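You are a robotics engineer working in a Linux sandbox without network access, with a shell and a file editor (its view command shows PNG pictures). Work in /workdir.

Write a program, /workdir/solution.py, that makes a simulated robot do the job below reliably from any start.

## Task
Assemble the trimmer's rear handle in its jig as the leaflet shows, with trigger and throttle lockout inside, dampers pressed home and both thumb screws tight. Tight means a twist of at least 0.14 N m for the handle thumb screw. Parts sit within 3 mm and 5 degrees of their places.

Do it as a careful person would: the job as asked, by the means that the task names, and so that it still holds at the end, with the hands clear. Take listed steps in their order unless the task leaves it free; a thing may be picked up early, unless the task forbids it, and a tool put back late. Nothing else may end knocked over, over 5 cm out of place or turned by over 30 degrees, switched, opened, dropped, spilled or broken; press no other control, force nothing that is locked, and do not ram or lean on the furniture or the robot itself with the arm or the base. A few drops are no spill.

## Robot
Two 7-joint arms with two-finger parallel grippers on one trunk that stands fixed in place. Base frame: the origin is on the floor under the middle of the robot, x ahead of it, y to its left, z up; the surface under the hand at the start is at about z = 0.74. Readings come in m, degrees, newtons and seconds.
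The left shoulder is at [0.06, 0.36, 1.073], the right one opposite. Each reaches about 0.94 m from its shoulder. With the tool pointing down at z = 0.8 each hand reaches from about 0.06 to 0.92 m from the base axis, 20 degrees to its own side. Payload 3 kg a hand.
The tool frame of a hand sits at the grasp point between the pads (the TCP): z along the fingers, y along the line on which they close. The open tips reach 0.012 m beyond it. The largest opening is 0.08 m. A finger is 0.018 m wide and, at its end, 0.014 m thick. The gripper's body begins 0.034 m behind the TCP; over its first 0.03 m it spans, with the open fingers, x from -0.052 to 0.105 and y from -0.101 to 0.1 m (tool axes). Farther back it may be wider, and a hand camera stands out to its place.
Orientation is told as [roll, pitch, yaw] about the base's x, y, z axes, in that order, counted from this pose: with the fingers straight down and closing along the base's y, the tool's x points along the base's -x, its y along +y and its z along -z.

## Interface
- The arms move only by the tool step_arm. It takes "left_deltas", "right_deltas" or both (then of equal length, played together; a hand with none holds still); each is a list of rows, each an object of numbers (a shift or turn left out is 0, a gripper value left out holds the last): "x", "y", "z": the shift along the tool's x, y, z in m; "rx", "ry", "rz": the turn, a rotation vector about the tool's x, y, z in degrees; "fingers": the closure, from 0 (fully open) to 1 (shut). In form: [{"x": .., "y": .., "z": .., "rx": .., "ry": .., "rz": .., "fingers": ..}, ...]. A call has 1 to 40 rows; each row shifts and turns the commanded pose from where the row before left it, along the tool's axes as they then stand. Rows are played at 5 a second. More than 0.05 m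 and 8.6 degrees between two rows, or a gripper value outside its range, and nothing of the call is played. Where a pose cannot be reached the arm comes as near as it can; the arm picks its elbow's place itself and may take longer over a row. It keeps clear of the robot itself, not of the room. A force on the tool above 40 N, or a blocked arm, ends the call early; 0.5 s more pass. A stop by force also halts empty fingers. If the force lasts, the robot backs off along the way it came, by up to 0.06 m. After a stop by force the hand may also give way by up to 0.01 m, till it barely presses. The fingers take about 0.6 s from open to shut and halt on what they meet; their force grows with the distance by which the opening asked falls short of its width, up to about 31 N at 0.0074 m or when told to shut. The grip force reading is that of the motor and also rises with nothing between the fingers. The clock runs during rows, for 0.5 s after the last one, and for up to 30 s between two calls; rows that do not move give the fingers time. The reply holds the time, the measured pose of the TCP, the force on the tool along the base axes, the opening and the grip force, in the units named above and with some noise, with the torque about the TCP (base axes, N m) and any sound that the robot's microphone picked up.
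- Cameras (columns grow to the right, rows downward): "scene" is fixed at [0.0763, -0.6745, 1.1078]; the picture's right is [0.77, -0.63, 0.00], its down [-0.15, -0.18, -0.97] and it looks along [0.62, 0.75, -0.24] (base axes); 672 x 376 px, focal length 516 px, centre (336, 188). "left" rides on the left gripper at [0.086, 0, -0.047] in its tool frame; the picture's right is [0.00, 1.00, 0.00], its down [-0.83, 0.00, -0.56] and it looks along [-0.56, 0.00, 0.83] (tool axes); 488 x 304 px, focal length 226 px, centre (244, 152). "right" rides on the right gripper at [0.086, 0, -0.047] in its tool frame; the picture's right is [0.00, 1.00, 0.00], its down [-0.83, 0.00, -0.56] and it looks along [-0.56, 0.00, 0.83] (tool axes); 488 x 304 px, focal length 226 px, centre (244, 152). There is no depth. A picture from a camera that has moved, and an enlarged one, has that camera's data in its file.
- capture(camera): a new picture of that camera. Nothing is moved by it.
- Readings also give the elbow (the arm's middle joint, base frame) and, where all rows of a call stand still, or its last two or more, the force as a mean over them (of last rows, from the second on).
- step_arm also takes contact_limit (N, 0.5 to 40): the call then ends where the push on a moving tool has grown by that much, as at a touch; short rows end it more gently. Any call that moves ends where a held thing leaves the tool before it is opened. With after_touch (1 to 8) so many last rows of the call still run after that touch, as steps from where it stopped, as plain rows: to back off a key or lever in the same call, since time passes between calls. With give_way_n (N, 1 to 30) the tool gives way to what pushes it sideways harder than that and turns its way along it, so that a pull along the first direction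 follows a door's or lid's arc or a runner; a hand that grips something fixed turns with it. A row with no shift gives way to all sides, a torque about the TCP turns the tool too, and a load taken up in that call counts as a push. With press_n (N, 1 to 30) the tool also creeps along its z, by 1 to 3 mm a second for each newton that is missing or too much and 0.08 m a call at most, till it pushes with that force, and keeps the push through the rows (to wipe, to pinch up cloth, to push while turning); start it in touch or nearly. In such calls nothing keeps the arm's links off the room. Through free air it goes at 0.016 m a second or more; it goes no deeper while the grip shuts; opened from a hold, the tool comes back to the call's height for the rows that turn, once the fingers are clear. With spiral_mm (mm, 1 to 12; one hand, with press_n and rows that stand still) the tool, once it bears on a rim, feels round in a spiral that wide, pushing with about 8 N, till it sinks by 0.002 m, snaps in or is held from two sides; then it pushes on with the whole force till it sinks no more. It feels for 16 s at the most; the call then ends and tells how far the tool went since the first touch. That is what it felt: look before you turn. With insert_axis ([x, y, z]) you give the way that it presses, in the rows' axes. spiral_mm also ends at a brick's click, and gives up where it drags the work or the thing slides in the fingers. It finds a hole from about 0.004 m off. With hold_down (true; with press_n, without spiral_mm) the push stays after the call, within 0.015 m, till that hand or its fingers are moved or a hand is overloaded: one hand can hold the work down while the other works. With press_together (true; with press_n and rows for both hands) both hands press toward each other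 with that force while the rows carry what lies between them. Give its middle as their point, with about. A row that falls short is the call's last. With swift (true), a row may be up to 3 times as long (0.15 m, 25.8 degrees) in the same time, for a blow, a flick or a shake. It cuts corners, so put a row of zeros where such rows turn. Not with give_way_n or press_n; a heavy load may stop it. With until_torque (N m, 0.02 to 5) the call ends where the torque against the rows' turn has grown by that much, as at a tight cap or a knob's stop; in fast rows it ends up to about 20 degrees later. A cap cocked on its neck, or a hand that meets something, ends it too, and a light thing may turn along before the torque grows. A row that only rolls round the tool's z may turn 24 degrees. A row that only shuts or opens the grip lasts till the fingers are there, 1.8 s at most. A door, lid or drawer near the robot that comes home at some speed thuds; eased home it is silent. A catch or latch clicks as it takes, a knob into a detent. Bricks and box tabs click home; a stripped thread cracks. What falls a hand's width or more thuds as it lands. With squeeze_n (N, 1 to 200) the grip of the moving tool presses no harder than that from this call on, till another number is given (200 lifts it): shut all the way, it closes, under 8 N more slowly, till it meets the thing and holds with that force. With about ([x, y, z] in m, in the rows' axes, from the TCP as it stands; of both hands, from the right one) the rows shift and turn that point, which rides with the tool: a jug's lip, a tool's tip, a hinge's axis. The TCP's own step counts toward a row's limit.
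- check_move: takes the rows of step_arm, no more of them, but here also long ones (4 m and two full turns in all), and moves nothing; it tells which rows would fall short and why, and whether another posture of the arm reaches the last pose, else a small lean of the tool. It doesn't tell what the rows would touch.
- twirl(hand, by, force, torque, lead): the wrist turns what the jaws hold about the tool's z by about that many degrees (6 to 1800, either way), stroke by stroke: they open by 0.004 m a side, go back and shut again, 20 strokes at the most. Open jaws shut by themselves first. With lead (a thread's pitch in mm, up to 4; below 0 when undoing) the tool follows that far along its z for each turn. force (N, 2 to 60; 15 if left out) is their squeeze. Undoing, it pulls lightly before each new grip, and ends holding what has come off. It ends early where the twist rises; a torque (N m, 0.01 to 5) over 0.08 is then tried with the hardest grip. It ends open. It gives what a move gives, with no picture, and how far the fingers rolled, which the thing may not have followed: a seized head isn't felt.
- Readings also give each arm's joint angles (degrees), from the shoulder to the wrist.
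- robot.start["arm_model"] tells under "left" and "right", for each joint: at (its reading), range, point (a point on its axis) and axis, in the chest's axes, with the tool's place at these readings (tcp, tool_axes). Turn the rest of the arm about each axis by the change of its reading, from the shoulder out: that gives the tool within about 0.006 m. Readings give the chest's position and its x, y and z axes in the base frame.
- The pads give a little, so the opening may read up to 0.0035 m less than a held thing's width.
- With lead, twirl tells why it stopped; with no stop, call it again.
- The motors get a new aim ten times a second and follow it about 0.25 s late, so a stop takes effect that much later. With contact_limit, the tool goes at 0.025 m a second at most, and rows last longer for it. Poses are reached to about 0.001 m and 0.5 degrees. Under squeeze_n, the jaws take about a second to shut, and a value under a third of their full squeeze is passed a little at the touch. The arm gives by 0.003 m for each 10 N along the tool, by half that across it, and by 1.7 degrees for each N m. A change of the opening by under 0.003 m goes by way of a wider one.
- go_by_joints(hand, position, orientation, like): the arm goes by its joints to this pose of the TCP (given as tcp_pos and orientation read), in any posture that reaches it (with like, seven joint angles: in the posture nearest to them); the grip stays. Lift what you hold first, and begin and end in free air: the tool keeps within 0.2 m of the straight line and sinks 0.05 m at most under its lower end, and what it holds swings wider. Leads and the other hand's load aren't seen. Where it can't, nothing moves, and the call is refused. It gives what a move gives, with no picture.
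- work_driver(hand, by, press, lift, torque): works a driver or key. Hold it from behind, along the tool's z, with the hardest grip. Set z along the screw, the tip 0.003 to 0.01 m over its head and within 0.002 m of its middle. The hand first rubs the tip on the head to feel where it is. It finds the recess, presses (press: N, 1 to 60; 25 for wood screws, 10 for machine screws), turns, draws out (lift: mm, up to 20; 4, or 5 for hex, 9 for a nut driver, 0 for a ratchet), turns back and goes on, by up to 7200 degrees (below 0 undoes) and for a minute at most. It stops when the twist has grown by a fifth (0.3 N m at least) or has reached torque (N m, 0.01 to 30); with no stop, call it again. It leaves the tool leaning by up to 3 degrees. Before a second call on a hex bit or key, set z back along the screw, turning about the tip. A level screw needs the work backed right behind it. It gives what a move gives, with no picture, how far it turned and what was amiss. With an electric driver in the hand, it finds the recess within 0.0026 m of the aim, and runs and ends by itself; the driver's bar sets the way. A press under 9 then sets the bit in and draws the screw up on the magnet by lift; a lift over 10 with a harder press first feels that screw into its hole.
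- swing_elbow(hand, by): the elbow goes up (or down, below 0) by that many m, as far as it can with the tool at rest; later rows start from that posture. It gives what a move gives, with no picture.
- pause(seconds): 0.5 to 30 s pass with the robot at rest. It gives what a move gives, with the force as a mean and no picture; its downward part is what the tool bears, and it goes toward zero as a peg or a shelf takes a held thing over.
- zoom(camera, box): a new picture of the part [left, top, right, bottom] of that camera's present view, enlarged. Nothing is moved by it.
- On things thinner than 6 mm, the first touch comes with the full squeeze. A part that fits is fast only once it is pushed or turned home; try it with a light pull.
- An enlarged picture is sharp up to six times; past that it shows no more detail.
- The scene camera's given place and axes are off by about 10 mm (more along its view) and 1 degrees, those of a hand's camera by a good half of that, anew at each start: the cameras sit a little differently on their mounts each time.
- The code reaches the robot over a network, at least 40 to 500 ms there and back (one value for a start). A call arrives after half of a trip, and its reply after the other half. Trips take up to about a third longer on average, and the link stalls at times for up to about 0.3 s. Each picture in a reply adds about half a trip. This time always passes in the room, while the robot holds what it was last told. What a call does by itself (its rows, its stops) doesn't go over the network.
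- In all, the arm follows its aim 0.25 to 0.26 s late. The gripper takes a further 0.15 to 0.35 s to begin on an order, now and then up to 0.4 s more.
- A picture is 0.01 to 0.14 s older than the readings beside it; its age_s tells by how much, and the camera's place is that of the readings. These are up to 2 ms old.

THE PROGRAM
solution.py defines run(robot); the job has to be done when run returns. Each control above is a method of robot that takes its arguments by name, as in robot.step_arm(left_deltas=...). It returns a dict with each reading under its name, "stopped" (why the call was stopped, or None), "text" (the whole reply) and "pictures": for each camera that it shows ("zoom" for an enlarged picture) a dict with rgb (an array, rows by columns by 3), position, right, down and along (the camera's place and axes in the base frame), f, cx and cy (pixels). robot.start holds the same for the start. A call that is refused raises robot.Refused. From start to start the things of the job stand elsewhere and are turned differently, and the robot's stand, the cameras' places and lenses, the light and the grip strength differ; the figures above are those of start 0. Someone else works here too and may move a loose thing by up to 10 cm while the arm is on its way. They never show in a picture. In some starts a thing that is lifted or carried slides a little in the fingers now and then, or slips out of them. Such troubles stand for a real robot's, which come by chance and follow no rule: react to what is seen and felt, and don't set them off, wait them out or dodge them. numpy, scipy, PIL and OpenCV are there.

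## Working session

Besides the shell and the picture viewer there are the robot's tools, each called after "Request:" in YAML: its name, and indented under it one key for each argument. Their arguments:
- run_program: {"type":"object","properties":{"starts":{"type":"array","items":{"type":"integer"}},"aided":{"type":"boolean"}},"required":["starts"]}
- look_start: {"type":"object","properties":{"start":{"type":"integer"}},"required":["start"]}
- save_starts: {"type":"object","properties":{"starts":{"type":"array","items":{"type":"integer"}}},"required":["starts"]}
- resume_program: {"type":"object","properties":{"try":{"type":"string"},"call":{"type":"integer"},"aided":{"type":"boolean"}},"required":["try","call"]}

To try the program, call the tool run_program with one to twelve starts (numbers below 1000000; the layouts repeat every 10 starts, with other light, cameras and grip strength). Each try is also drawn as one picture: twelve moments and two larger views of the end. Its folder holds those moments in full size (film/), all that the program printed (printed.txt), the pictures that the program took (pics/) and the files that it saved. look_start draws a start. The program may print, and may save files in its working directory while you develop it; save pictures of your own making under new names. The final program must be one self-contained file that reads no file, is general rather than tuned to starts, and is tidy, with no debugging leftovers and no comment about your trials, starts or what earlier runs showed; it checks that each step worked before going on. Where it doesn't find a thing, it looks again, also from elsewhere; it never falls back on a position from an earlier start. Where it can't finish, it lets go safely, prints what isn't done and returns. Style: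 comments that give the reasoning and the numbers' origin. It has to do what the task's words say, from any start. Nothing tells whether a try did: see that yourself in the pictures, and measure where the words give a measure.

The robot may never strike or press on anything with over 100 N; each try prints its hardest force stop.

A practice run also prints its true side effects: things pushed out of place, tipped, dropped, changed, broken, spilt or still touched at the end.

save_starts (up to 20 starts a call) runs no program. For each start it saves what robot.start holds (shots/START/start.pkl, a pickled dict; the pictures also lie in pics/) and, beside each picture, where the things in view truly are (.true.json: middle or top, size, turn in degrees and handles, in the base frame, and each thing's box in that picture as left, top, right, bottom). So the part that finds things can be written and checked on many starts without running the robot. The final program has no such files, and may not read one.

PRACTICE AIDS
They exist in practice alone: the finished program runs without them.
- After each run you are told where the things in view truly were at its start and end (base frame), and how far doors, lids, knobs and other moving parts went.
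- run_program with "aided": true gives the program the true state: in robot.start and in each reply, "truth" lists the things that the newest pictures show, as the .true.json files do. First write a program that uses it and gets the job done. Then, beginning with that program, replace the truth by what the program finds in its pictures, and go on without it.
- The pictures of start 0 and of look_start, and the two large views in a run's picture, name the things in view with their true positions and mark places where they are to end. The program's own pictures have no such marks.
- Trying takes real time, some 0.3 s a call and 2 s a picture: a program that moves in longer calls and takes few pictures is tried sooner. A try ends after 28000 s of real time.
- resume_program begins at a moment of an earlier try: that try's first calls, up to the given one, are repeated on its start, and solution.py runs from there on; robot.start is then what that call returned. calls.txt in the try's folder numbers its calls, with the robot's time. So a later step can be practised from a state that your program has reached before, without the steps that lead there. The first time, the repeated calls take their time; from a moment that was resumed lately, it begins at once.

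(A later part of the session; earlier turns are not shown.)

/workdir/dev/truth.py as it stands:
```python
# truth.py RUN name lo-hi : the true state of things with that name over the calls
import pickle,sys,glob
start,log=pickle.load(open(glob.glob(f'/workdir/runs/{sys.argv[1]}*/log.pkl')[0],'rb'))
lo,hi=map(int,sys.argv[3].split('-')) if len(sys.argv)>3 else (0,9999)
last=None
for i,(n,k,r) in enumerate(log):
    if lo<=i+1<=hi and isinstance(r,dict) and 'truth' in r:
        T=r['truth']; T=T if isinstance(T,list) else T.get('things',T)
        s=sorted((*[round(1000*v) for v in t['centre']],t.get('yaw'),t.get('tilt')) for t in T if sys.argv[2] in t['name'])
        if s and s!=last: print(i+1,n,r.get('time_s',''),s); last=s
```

View /workdir/pics/a.png

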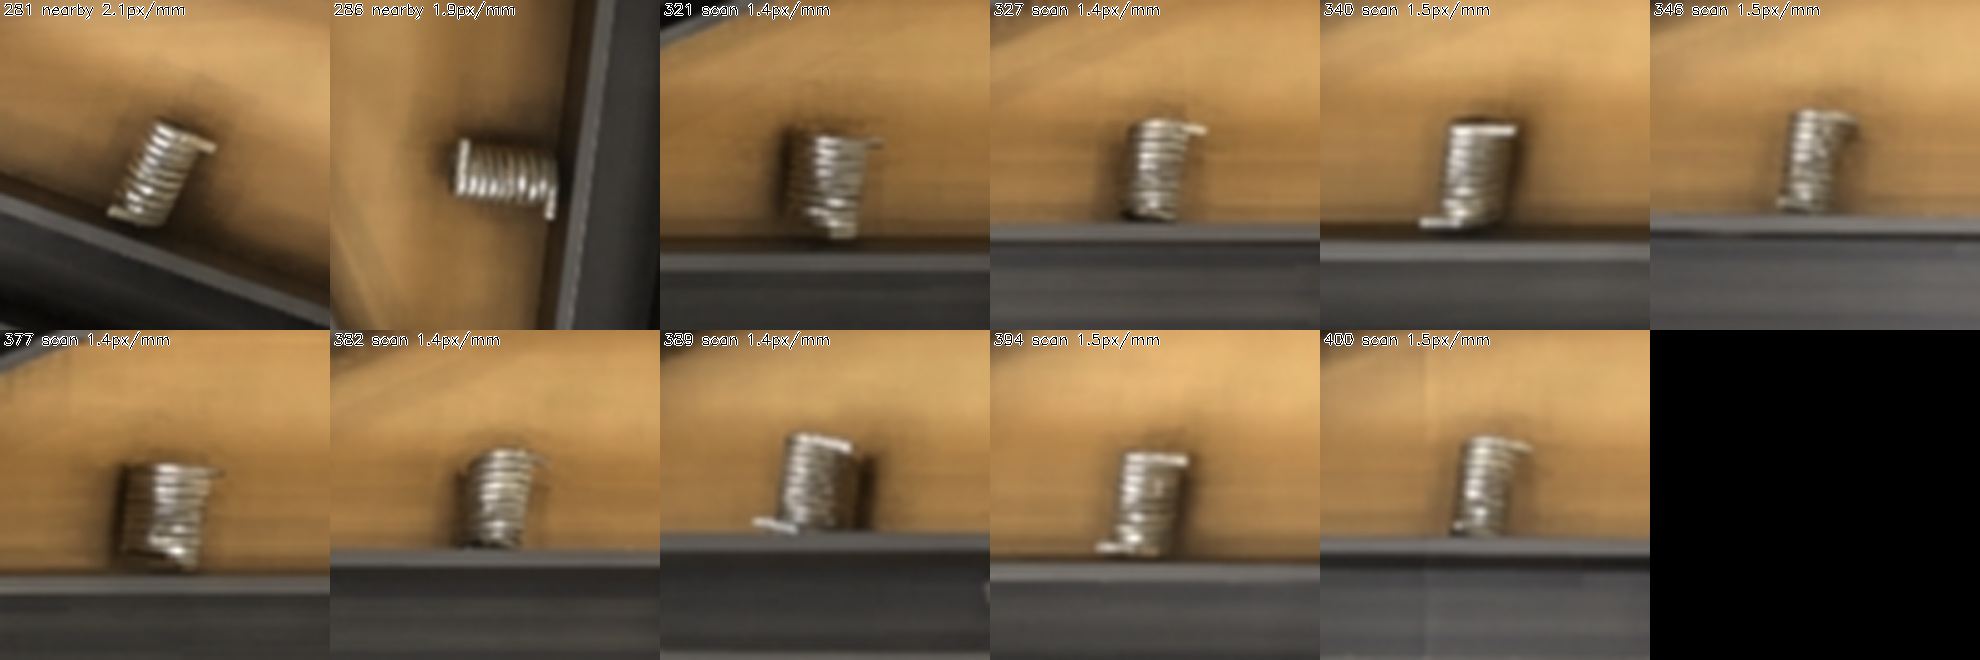

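View /workdir/runs/017_start9/film.png

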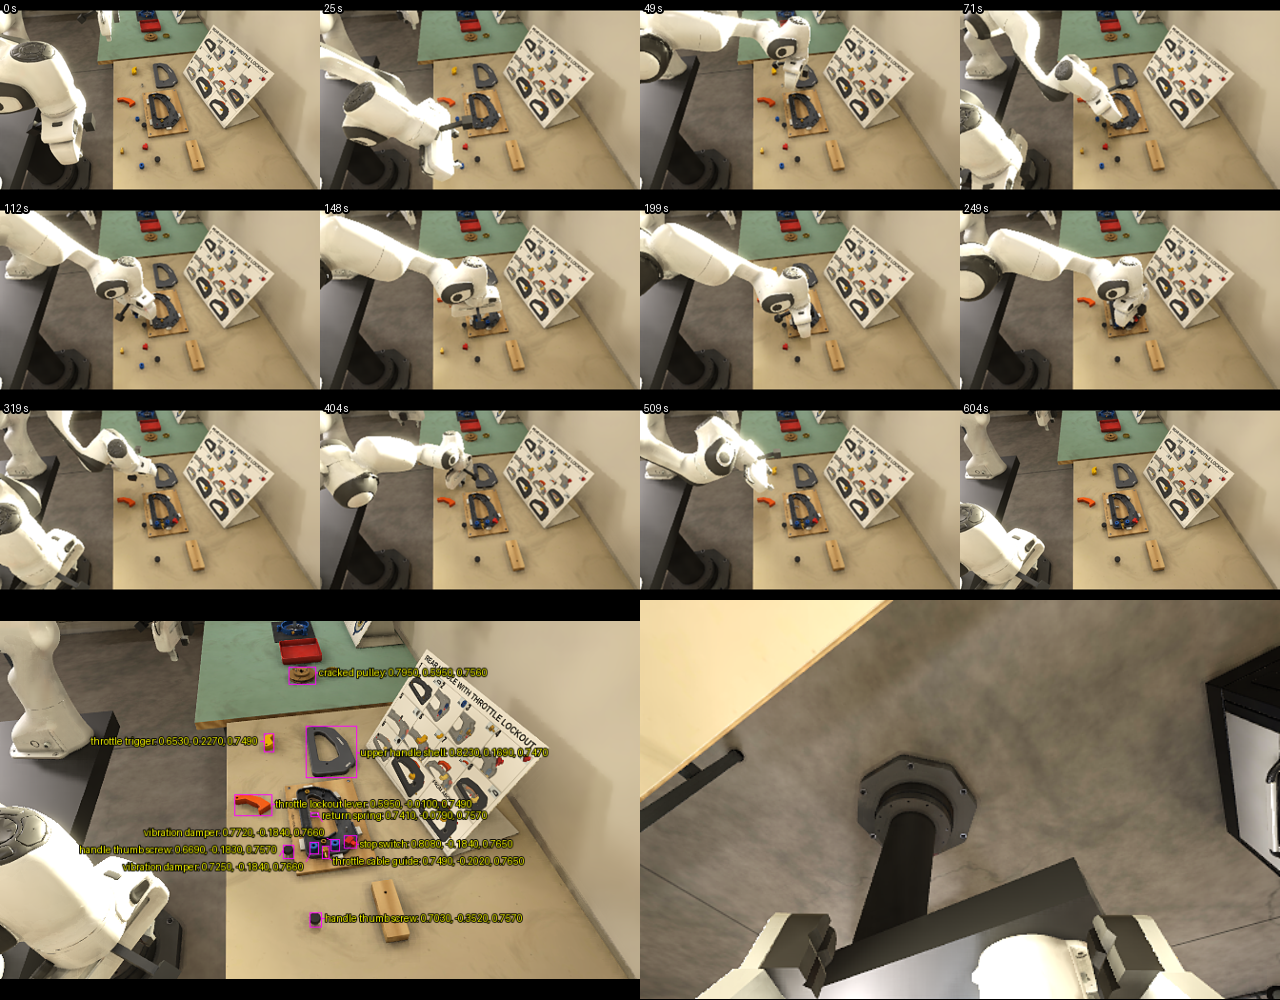

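```bash
cd /workdir/dev; python3 truth.py 017_start7 "trigger" 335-540 | cut -c1-70 | awk '{k=$0; sub(/.*, 7[0-9][0-9], /,"",k)} k!=l{print; l=k}' | head -20; python3 truth.py 017_start7 "lockout" 380-540 | cut -c1-70 | tail -4;  python3 truth.py 017_start7 "return" 320-540 | cut -c1-70 | tail -3; awk '$1>=326' ../runs/017_start7/notes.txt | grep -E "sits|plan|twirl|sunk|in hand|share|shell \[" | cut -c1-175
```

```text
335 zoom  [(641, -10, 749, 13.0, 0)]
343 step_arm 544.9 [(640, -10, 750, 15.0, 0)]
347 step_arm 552.8 [(786, -232, 802, -90.0, 1)]
349 step_arm 554.2 [(788, -232, 790, -89.0, 1)]
351 step_arm 556.0 [(788, -232, 788, -90.0, 1)]
352 step_arm 556.8 [(787, -232, 789, -89.0, 0)]
358 step_arm 564.5 [(789, -233, 765, -87.0, 0)]
454 step_arm 724.0 [(788, -233, 765, -88.0, 0)]
484 step_arm 761.2 [(790, -230, 766, -92.0, 0)]
493 twirl 838.0 [(789, -231, 765, -93.0, 0)]
516 step_arm 979.0 [(789, -231, 765, -94.0, 0)]
525 twirl 1114.4 [(789, -232, 765, -93.0, 0)]
516 step_arm 979.0 [(809, -181, 765, -90.0, 0)]
518 step_arm 980.6 [(809, -182, 765, -90.0, 0)]
525 twirl 1114.4 [(808, -182, 765, -89.0, 0)]
526 twirl 1140.1 [(809, -182, 765, -89.0, 0)]
358 step_arm 564.5 [(798, -203, 765, -104.0, 0)]
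403 step_arm 638.2 [(799, -203, 765, -104.0, 0)]
454 step_arm 724.0 [(797, -204, 765, -105.0, 0)]
333   shell [767.7 -204.16 752.48 0 0 -90.26] 0.84 change [-0.08 -0.19 0 -0 0 0.17]
337   sits return spring [0.29 0.61 -0.19] 0.67 [0 -0 -0.67] time 535.60
337 plan trigger right direct cost 7.28 pitch -0.00 0.00 yaw 90.00 grip [-6.5 -15 23.5] stretch 604.45 658.35
339 plan trigger right direct cost 6.64 pitch -0.00 0.00 yaw 90.00 grip [-6.5 -15 23.5] stretch 604.52 658.35
345   in hand [0.3 0.08 -0.77 -0.39 -0.04 -1.06] 0.94
363   shell [768.77 -203.95 752.48 0 0 -89.86] 0.84 change [-0.21 1.07 -0 -0 0 0.39]
365   share 0.98
365   sits trigger [-0.68 -1.04 0.98] 2.26 [0.47 -0.48 2.16] time 575.80
365 plan throttle lockout left via [601.  -7.] cost 6.49 pitch 0.00 0.00 yaw 56.50 grip [6.2 9.8 16] stretch 645.96 586.99
369 plan throttle lockout left via [601.  -7.] cost 5.80 pitch -0.00 0.00 yaw 56.50 grip [6.2 9.8 16] stretch 648.38 586.99
376   in hand [0.24 -0.91 0.28 -0.27 -0.14 0.57] 0.93
385 plan throttle lockout right direct cost 1.37 pitch 0.00 -0.00 yaw -123.50 grip [6.2 9.8 23.5] stretch 571.91 684.05
388 plan throttle lockout right direct cost 0.64 pitch -0.00 -0.00 yaw -123.50 grip [6.2 9.8 23.5] stretch 572.10 684.05
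395   in hand [0.18 -0.03 0.12 -0.04 -0.09 -0.01] 0.97
408   shell [768.96 -203.51 752.48 0 0 -90.02] 0.83 change [-0.44 0.19 -0 -0 0 -0.16]
410   share 0.94
410   sits throttle lockout [0.29 0.09 -0.12] 2.12 [1.62 1.37 -0.06] time 646.20
410 plan upper shell left via [630.  65.] cost 14.03 pitch 18.00 18.00 yaw -96.00 grip [75.78 -25.07 14.91] stretch 706.39 538.62
414 plan upper shell left via [630.  65.] cost 13.31 pitch 18.00 18.00 yaw -96.00 grip [75.78 -25.07 14.91] stretch 707.34 538.62
420   in hand [0.15 0.76 -0.29 0.28 0.71 -0.1] 0.81
429 plan upper shell right direct cost 1.29 pitch -0.00 -0.00 yaw 180.00 grip [0 -50 13.8] stretch 594.25 595.50
432 plan upper shell right direct cost 0.41 pitch -0.00 -0.00 yaw 180.00 grip [0 -50 13.8] stretch 593.58 595.50
439   in hand [-0.69 0.13 0.18 0.23 0.23 -0.18] 0.96
461   share 0.78
461   sits upper shell [-1.76 -1.41 0.35] 0.85 [-0.81 0.13 -0.2] time 733.10
461 plan thumb screw right direct cost 0.82 pitch 0.00 -0.00 yaw 165.00 grip [0 0 32] stretch 653.32 611.72
463 plan thumb screw right direct cost 0.19 pitch -0.00 -0.00 yaw 165.00 grip [0 0 32] stretch 655.18 611.72
470   in hand [0.44 -0.57 0.12 -0.27 0.65 -0.05] 0.95
493   twirl [0.34 -0.3 0.78] None 950.00 None 33.60
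494   twirl [1.24 1.7 1.38] None 900.00 None 32.50
495   twirl [0.24 1.4 2.28] the twist at the wrist rose to the torque asked for 319.00 None 32.60
500   top sunk 6.18
501 plan thumb screw right direct cost 0.79 pitch 0.00 -0.00 yaw -75.00 grip [0 0 32] stretch 538.61 636.27
503 plan thumb screw right direct cost 0.19 pitch -0.00 -0.00 yaw -75.00 grip [0 0 32] stretch 540.50 636.27
510   in hand [-0.4 1.43 0.07 -0.44 0.14 -0.04] 0.92
524   twirl [-1.21 0.3 3.38] None 1120.00 None 33.90
525   twirl [0.39 1.3 5.48] None 890.00 None 33.20
526   twirl [-0.01 1 5.58] the twist at the wrist rose to the torque asked for 142.00 None 33.20
531   top sunk 6.28
```

```bash
cd /workdir/src; wc -l *.py; cat a_geometry.py b_parts.py
```

```text
  192 a_geometry.py
  113 b_parts.py
  335 c_vision.py
  218 d_arm.py
  128 e_plan.py
  327 f_bench.py
  389 g_job.py
 1702 total
import collections
import functools
import itertools
import math
import operator

import cv2
import numpy as np
from scipy.spatial.transform import Rotation

inv = np.linalg.inv
first = operator.itemgetter(0)


# ---------------------------------------------------------------- frames and solids

def frame(x=0.0, y=0.0, z=0.0, yaw=0.0, pitch=0.0):
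    """A pose as a 4 x 4 matrix: pitched about y, then turned about z, then shifted."""
    c, s = math.cos(math.radians(yaw)), math.sin(math.radians(yaw))
    a, b = math.cos(math.radians(pitch)), math.sin(math.radians(pitch))
    return np.array([[c * a, -s, c * b, x], [s * a, c, s * b, y], [-b, 0, a, z], [0, 0, 0, 1]])


def nudge(six):
    """A pose from a shift and a rotation vector."""
    pose = np.eye(4)
    pose[:3, :3] = cv2.Rodrigues(np.radians(np.asarray(six[3:6], float)))[0]
    pose[:3, 3] = six[:3]
    return pose


def as_six(pose):
    return np.r_[pose[:3, 3], Rotation.from_matrix(pose[:3, :3]).as_rotvec(degrees=True)]


def raised(pose, by):
    return frame(z=by) @ pose


def carry(pose, points):
    return np.asarray(points, float) @ pose[:3, :3].T + pose[:3, 3]


def wrap(angle):
    return (angle + 180) % 360 - 180


def yaw_of(pose):
    """The turn about the vertical, read from the y axis, which a pitch leaves alone."""
    return math.degrees(math.atan2(-pose[0, 1], pose[1, 1]))


def lean_of(pose):
    """The angle between the pose's z axis and the vertical."""
    return math.degrees(math.acos(np.clip(pose[2, 2], -1, 1)))


def about(pose, point, turn):
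    """The pose, turned about one of its own points by a turn given in the base's axes."""
    centre = frame(*carry(pose, point))
    return centre @ turn @ inv(centre) @ pose


def eased(pose, point, by):
    """The pose, turned about one of its points by up to that angle toward upright."""
    axis = np.cross(pose[:3, 2], (0, 0, 1))
    return about(pose, point, nudge(np.r_[0, 0, 0, axis * min(by, lean_of(pose)) / max(np.linalg.norm(axis), 1e-9)]))


def circle(radius, x=0.0, y=0.0, sides=32):
    angles = np.arange(sides) * 2 * np.pi / sides
    return np.c_[x + radius * np.cos(angles), y + radius * np.sin(angles)]


def box(x0, x1, y0, y1):
    return np.array([(x0, y0), (x1, y0), (x1, y1), (x0, y1)], float)


def rounded(corners):
    """A polygon from (x, y, radius) corners, each replaced by an arc of that radius."""
    corners = np.array(corners, float)
    points = []
    for before, here, after in zip(np.roll(corners, 1, 0), corners, np.roll(corners, -1, 0)):
        heading = math.atan2(here[1] - before[1], here[0] - before[0])
        turn = math.radians(wrap(math.degrees(math.atan2(after[1] - here[1], after[0] - here[0]) - heading)))
        radius = math.copysign(here[2], turn)
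        along = np.array([math.cos(heading), math.sin(heading)])
        centre = here[:2] - along * radius * math.tan(turn / 2) + radius * np.array([-along[1], along[0]])
        for angle in heading + turn * np.linspace(0, 1, 7 if here[2] else 1):
            points.append(centre + radius * np.array([math.sin(angle), -math.cos(angle)]))
    return np.array(points)


def divided(outline, longest=20):
    """The outline with corners added, so that a side may leave the picture piece by piece."""
    pairs = zip(outline, np.roll(outline, -1, 0))
    return np.vstack([np.linspace(a, b, int(np.linalg.norm(b - a) // longest) + 1, False) for a, b in pairs])


def inset(outline, by):
    """The anticlockwise outline with each side moved inward."""
    side = np.roll(outline, -1, 0) - outline
    normal = np.c_[-side[:, 1], side[:, 0]] / np.linalg.norm(side, axis=1)[:, None]
    other = np.roll(normal, 1, 0)
    return outline + by * (normal + other) / (1 + (normal * other).sum(1))[:, None]


def prism(outline, bottom, top, bevel=0.0, window=None):
    """Rings (level, corner, xyz) of an upright prism with bevelled rims, and perhaps a window."""
    def ring(z, by):
        points = inset(outline, by)
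        if window is not None:  # one polygon: round the outside, across, and back round the window
            inner = inset(window, -by)[::-1]
            points = np.vstack([points, points[:1], inner[-1:], inner])
        return np.c_[points, np.full(len(points), z)]

    if not bevel:
        return np.array([ring(bottom, 0), ring(top, 0)])
    return np.array([ring(bottom, bevel), ring(bottom + bevel, 0), ring(top - bevel, 0), ring(top, bevel)])


def rod(radius, start, length, yaw, bevel=0.0):
    """Rings of a level cylinder that runs from a point toward that yaw."""
    return carry(frame(*start, yaw, 90), prism(circle(radius, sides=20), 0, length, bevel))


class Solid:
    """A union of closed bodies, each given as stacked rings; knows its silhouette from any eye."""

    def __init__(self, *bodies):
        self.bodies = bodies
        self.vertices = np.concatenate([body.reshape(-1, 3) for body in bodies])
        self.faces, edges, start = [], [], 0
        for body in bodies:
            levels, n = body.shape[:2]
            index = start + np.arange(levels * n).reshape(levels, n)
            sides = len(self.faces) + np.arange((levels - 1) * n).reshape(levels - 1, n)
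            beside = np.vstack([np.full(n, sides.max() + 1), sides, np.full(n, sides.max() + 2)])
            after = np.roll(index, -1, 1)
            self.faces += list(np.stack([index[:-1], after[:-1], after[1:], index[1:]], -1).reshape(-1, 4))
            self.faces += [index[0, ::-1], index[-1]]
            edges.append(np.stack([index, after, beside[:-1], beside[1:]], -1).reshape(-1, 4))
            edges.append(np.stack([index[:-1], index[1:], sides, np.roll(sides, 1, 1)], -1).reshape(-1, 4))
            start += levels * n
        self.edges = np.concatenate(edges)  # two vertices, then the two faces that meet there
        corners = [self.vertices[face] for face in self.faces]
        self.centres = np.array([c.mean(0) for c in corners])
        self.normals = np.array([np.cross(c, np.roll(c, -1, 0)).sum(0) for c in corners])
        low, high = self.vertices.min(0), self.vertices.max(0)
        self.middle, self.height = (low + high) / 2, high[2]
        self.radius = np.linalg.norm(self.vertices - self.middle, axis=1).max()

    def facing(self, in_camera):
        return ((inv(in_camera)[:3, 3] - self.centres) * self.normals).sum(1) > 0

    def mask(self, view, in_camera):
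        picture = np.zeros(view.shape, np.uint8)
        pixels = np.round(16 * view.pixels(carry(in_camera, self.vertices))).astype(np.int32)
        for k in np.flatnonzero(self.facing(in_camera)):
            cv2.fillPoly(picture, [pixels[self.faces[k]]], 1, shift=4)
        return picture

    def silhouette(self, view, in_camera, count):
        """Evenly spread points of the silhouette, and their outward normals in the picture."""
        facing, corners = self.facing(in_camera), view.pixels(carry(in_camera, self.vertices))
        edges = self.edges[facing[self.edges[:, 2]] != facing[self.edges[:, 3]]]
        edges = edges[view.contains(corners)[edges[:, :2]].any(1)]
        if not len(edges):
            return np.zeros((0, 3)), np.zeros((0, 2))
        flat = corners[edges[:, 1]] - corners[edges[:, 0]]
        length = np.linalg.norm(flat, axis=1) + 1e-9
        ends = np.cumsum(length)
        marks = (np.arange(count) + 0.5) * ends[-1] / count
        k = np.searchsorted(ends, marks)
        share = ((ends[k] - marks) / length[k])[:, None]
        points = self.vertices[edges[k, 0]] * share + self.vertices[edges[k, 1]] * (1 - share)
        normals = np.c_[flat[k, 1], -flat[k, 0]] / length[k, None]
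        pixels, mask = view.pixels(carry(in_camera, points)), self.mask(view, in_camera)
        ahead, behind = sample(mask, pixels + 2 * normals), sample(mask, pixels - 2 * normals)
        keep = (ahead != behind) & view.contains(pixels)
        return points[keep], np.where(ahead[:, None] > 0, -normals, normals)[keep]


def sample(picture, pixels, outside=0):
    """The picture's values at any array of (column, row) places."""
    places = np.asarray(pixels, np.float32)
    if not places.size:
        return np.zeros(places.shape[:-1], picture.dtype)
    table = places.reshape(len(places), -1, 2)
    way = cv2.INTER_LINEAR if picture.dtype == np.float32 else cv2.INTER_NEAREST
    values = cv2.remap(picture, table, None, way, borderMode=cv2.BORDER_CONSTANT, borderValue=outside)
    return values.reshape(places.shape[:-1] + picture.shape[2:])


# ---------------------------------------------------------------- the handle and its parts
# All sizes were measured on the parts by triangulation with the hand cameras. The jig's frame has x
# along the handle toward its dampers, y toward the lockout, and z = 0 on the board. Each part's frame
# has its origin on its axis (or pivot) at its foot.

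BOARD = 12.0  # the jig board's top over the table
FRONT = 215.0  # the bench reaches 224 mm from the jig's origin toward the robot
BLOCK = (44.0, 120.0, 26.0)  # the wooden screw block
TALLEST = 45.0  # of the other things within reach, the line head's housing is the tallest, at 42 mm
FLOOR = 4.0  # the lower shell's floor, on which the inner parts stand
WALL = 14.0  # the height of either shell
OUTLINE = divided(rounded([(x, y, 16) for x, y in [
    (101, -62), (101, 26), (66, 62), (-25, 52), (-92, 24), (-112, -14), (-109, -62)]]))
WINDOW = divided(rounded([(x, y, 11.5) for x, y in [
    (48, -38), (54, -9), (36, 20), (-19, 16), (-70, -6), (-84, -22), (-83, -38)]]))
WALL_GAPS = [(-55, 20, 30, 70), (19, 44, 5, 25), (77, 89, 35, 55), (95, 105, -25, -13)]  # x and y ranges
INSERTS = [(65, -19), (-96, -34)]  # the brass nuts for the thumb screws; their tops are level with the wall
PINS = [(80, 4), (80, -43), (0, 29), (40, 38), (-56, 20), (20, -50), (-84.5, 4.5)]
PIN_TOP = 23.0
# The shell's two pockets and the jig's six stops: x, y, yaw, length, width and top.
BLOCKS = [(91.5, -19, 0, 18, 18, WALL), (75, 35.5, -45.8, 26, 18, WALL), (43, 64, 6, 24, 10, 11), (-76, 35, 23, 24, 10, 11),
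          (-116, -29, 93, 24, 10, 11), (-68, -67, 0, 28, 10, 11), (60, -67, 0, 28, 10, 11), (106, 4.5, 90, 22, 10, 11)]


def in_gap(points):
    x, y = points[..., 0], points[..., 1]
    return np.any([(x > x0) & (x < x1) & (y > y0) & (y < y1) for x0, x1, y0, y1 in WALL_GAPS], 0)


def wall(outline):
    """Pieces of the 3 mm wall that runs inside an outline."""
    outer = divided(outline, 5)
    inner = inset(outer, 3)
    pieces = np.stack([outer, np.roll(outer, -1, 0), np.roll(inner, -1, 0), inner], 1)
    return [prism(piece, 0, WALL) for piece in pieces[~in_gap(pieces.mean(1))]]


JIG = Solid(prism(box(-130, 125, -88, 88), -BOARD, 0), prism(OUTLINE, 0, FLOOR, window=WINDOW),
            *wall(OUTLINE), *wall(inset(WINDOW, -3)),
            *[prism(circle(6, x, y, 12), 0, WALL) for x, y in INSERTS],
            *[prism(circle(2.7, x, y, 8), 0, PIN_TOP) for x, y in PINS],
            *[carry(frame(x, y, 0, yaw), prism(box(-a / 2, a / 2, -b / 2, b / 2), 0, top)) for x, y, yaw, a, b, top in BLOCKS])


class Kind:
    """What is known of a sort of part.

    colour: its class in COLOURS.  entry: how far over its seat it first meets its pin or pocket.
    grips: (x, y, direction of closing, width, cost) of the places where the fingers may take it.
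    tips: heights of the fingertips over its foot; the higher one clears the lower shell's wall.
    marks: further (solid, colour) that it is known by.  traits: "round" if its outline is the same
    at any yaw, "any yaw" if its yaw doesn't matter, "reversible" if it looks the same upside down.
    """

    def __init__(self, name, solid, colour, entry=0.0, grips=(), tips=(4.0, 11.5), marks=(), traits=()):
        self.name, self.solid, self.colour, self.entry = name, solid, colour, entry
        self.grips, self.tips, self.looks = grips, tips, [(solid, colour), *marks]
        self.round, self.any_yaw, self.reversible = (trait in traits for trait in ("round", "any yaw", "reversible"))


def flip(kind):
    """The half turn, in its own frame, that leaves a reversible part looking the same."""
    about_y = kind.solid.middle[1] > 1  # the switch's button points along y, the guide's rod along x
    return frame(z=kind.solid.height) @ nudge((0, 0, 0, 180 * (not about_y), 180 * about_y, 0))


def all_round(width):
    return [(0, 0, direction, width, 0) for direction in range(0, 180, 15)]


def disc(radius, x, y, z):
    return Solid(prism(circle(radius, x, y), z - 0.05, z))


def lever(corners):
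    return Solid(prism(rounded(corners), 0, 19, 0.5), prism(circle(7.95), 0, 19, 0.5))


LOWER_SHELL = Kind("lower shell", Solid(prism(OUTLINE, 0, WALL, window=WINDOW)), "grey",
                   marks=[(disc(6.2, x, y, WALL), "brass") for x, y in INSERTS])
DAMPER = Kind("damper", Solid(prism(circle(9), 0, 19, 1.4)), "blue", 17, all_round(18),
              traits=("round", "any yaw", "reversible"))
GUIDE = Kind("cable guide", Solid(prism(box(-6, 6, -6, 6), 0, 18, 0.3), rod(3.3, (0, 0, 8.9), 18.1, 0, 0.7)),
             "yellow", 11, [(0, 0, 90, 12, 0), (0, 0, 0, 12, 0)], (4.0, 13.1), traits=("reversible",))
SWITCH = Kind("stop switch", Solid(prism(box(-9.9, 9.9, -6.5, 6.5), 0, 18, 0.3),
                                   prism(box(-4.8, 4.8, 5, 15.7), 2.6, 14.9, 0.8)),
              "red", 11, [(0, 0, 0, 20, 0), (0, 4.6, 90, 22.2, 6)], traits=("reversible",))
COIL, WIRE, LEG, SPRING_TOP = 4.5, 0.65, 6.0, 17.5  # the spring's upper leg leaves the coil on x, and runs along y
BORE = Kind("spring's bore", disc(3.9, 0, 0, 18), "bore")
SPRING = Kind("return spring", Solid(prism(circle(5.2), 0.4, 17.8, 0.5)), "steel", 20, all_round(11),
              marks=BORE.looks, traits=("round", "reversible"))
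TRIGGER = Kind("trigger", lever([(-4.4, 8, 2), (-19, 2.1, 2), (-19.2, -25.8, 0), (-32.1, -36.7, 2),
                                 (-30.1, -44.9, 2), (-10.1, -41.1, 2), (0.9, -28.2, 2), (7.9, -1, 0)]),
               "yellow", 20, [(-6.5, -15, 0, 25, 0)])
LOCKOUT = Kind("throttle lockout", lever([(-7, 3.7, 0), (7, -3, 0), (17, 13, 0), (52, 23, 0), (64.9, 21.9, 0),
                                          (66, 13, 2), (74, 13.1, 2), (75, 47, 2), (40, 43.1, 2), (8.1, 25.3, 2)]),
               "red", 20, [(6.2, 9.8, -33.5, 15.3, 0), (33, 28.5, -68, 21, 1)])
UPPER_SHELL = Kind("upper shell", Solid(prism(OUTLINE, 0, WALL, 1.2, WINDOW)), "dark grey", 10,
                   [(x, -50, 90, 24, abs(x + 5) / 30) for x in (-60, -40, -20, 0, 25)]
                   + [(-97, -30, 3, 26.5, 3), (76, -23, -6, 50, 3), (-50, 22, 113, 36, 2)], (1.8,),
                   marks=[(disc(3.2, x, y, WALL), "hole") for x, y in INSERTS])
KNOB = 24.0  # the shank's length, under the 10 mm high knob
SCREW = Kind("thumb screw", Solid(prism(circle(10.75), KNOB + 0.1, KNOB + 9.9, 0.3)), "dark grey", WALL, all_round(22),
             (KNOB - 4, KNOB + 1), traits=("round", "any yaw"))

# The leaflet's steps 2 to 9 (step 1, the lower shell, is in the jig): each part and its seat.
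# A screw's seat is where it stands on its nut before it is turned.
STEPS = [(DAMPER, frame(80, 4, FLOOR)), (DAMPER, frame(80, -43, FLOOR)),
         (GUIDE, frame(91.55, -18.9, FLOOR)), (SWITCH, frame(75.9, 36.6, FLOOR, -45.8)),
         (SPRING, frame(0, 29, FLOOR)), (TRIGGER, frame(40, 38, FLOOR)), (LOCKOUT, frame(-56, 20, FLOOR)),
         (UPPER_SHELL, frame(0, 0, WALL))] + [(SCREW, frame(x, y, WALL)) for x, y in INSERTS]
```

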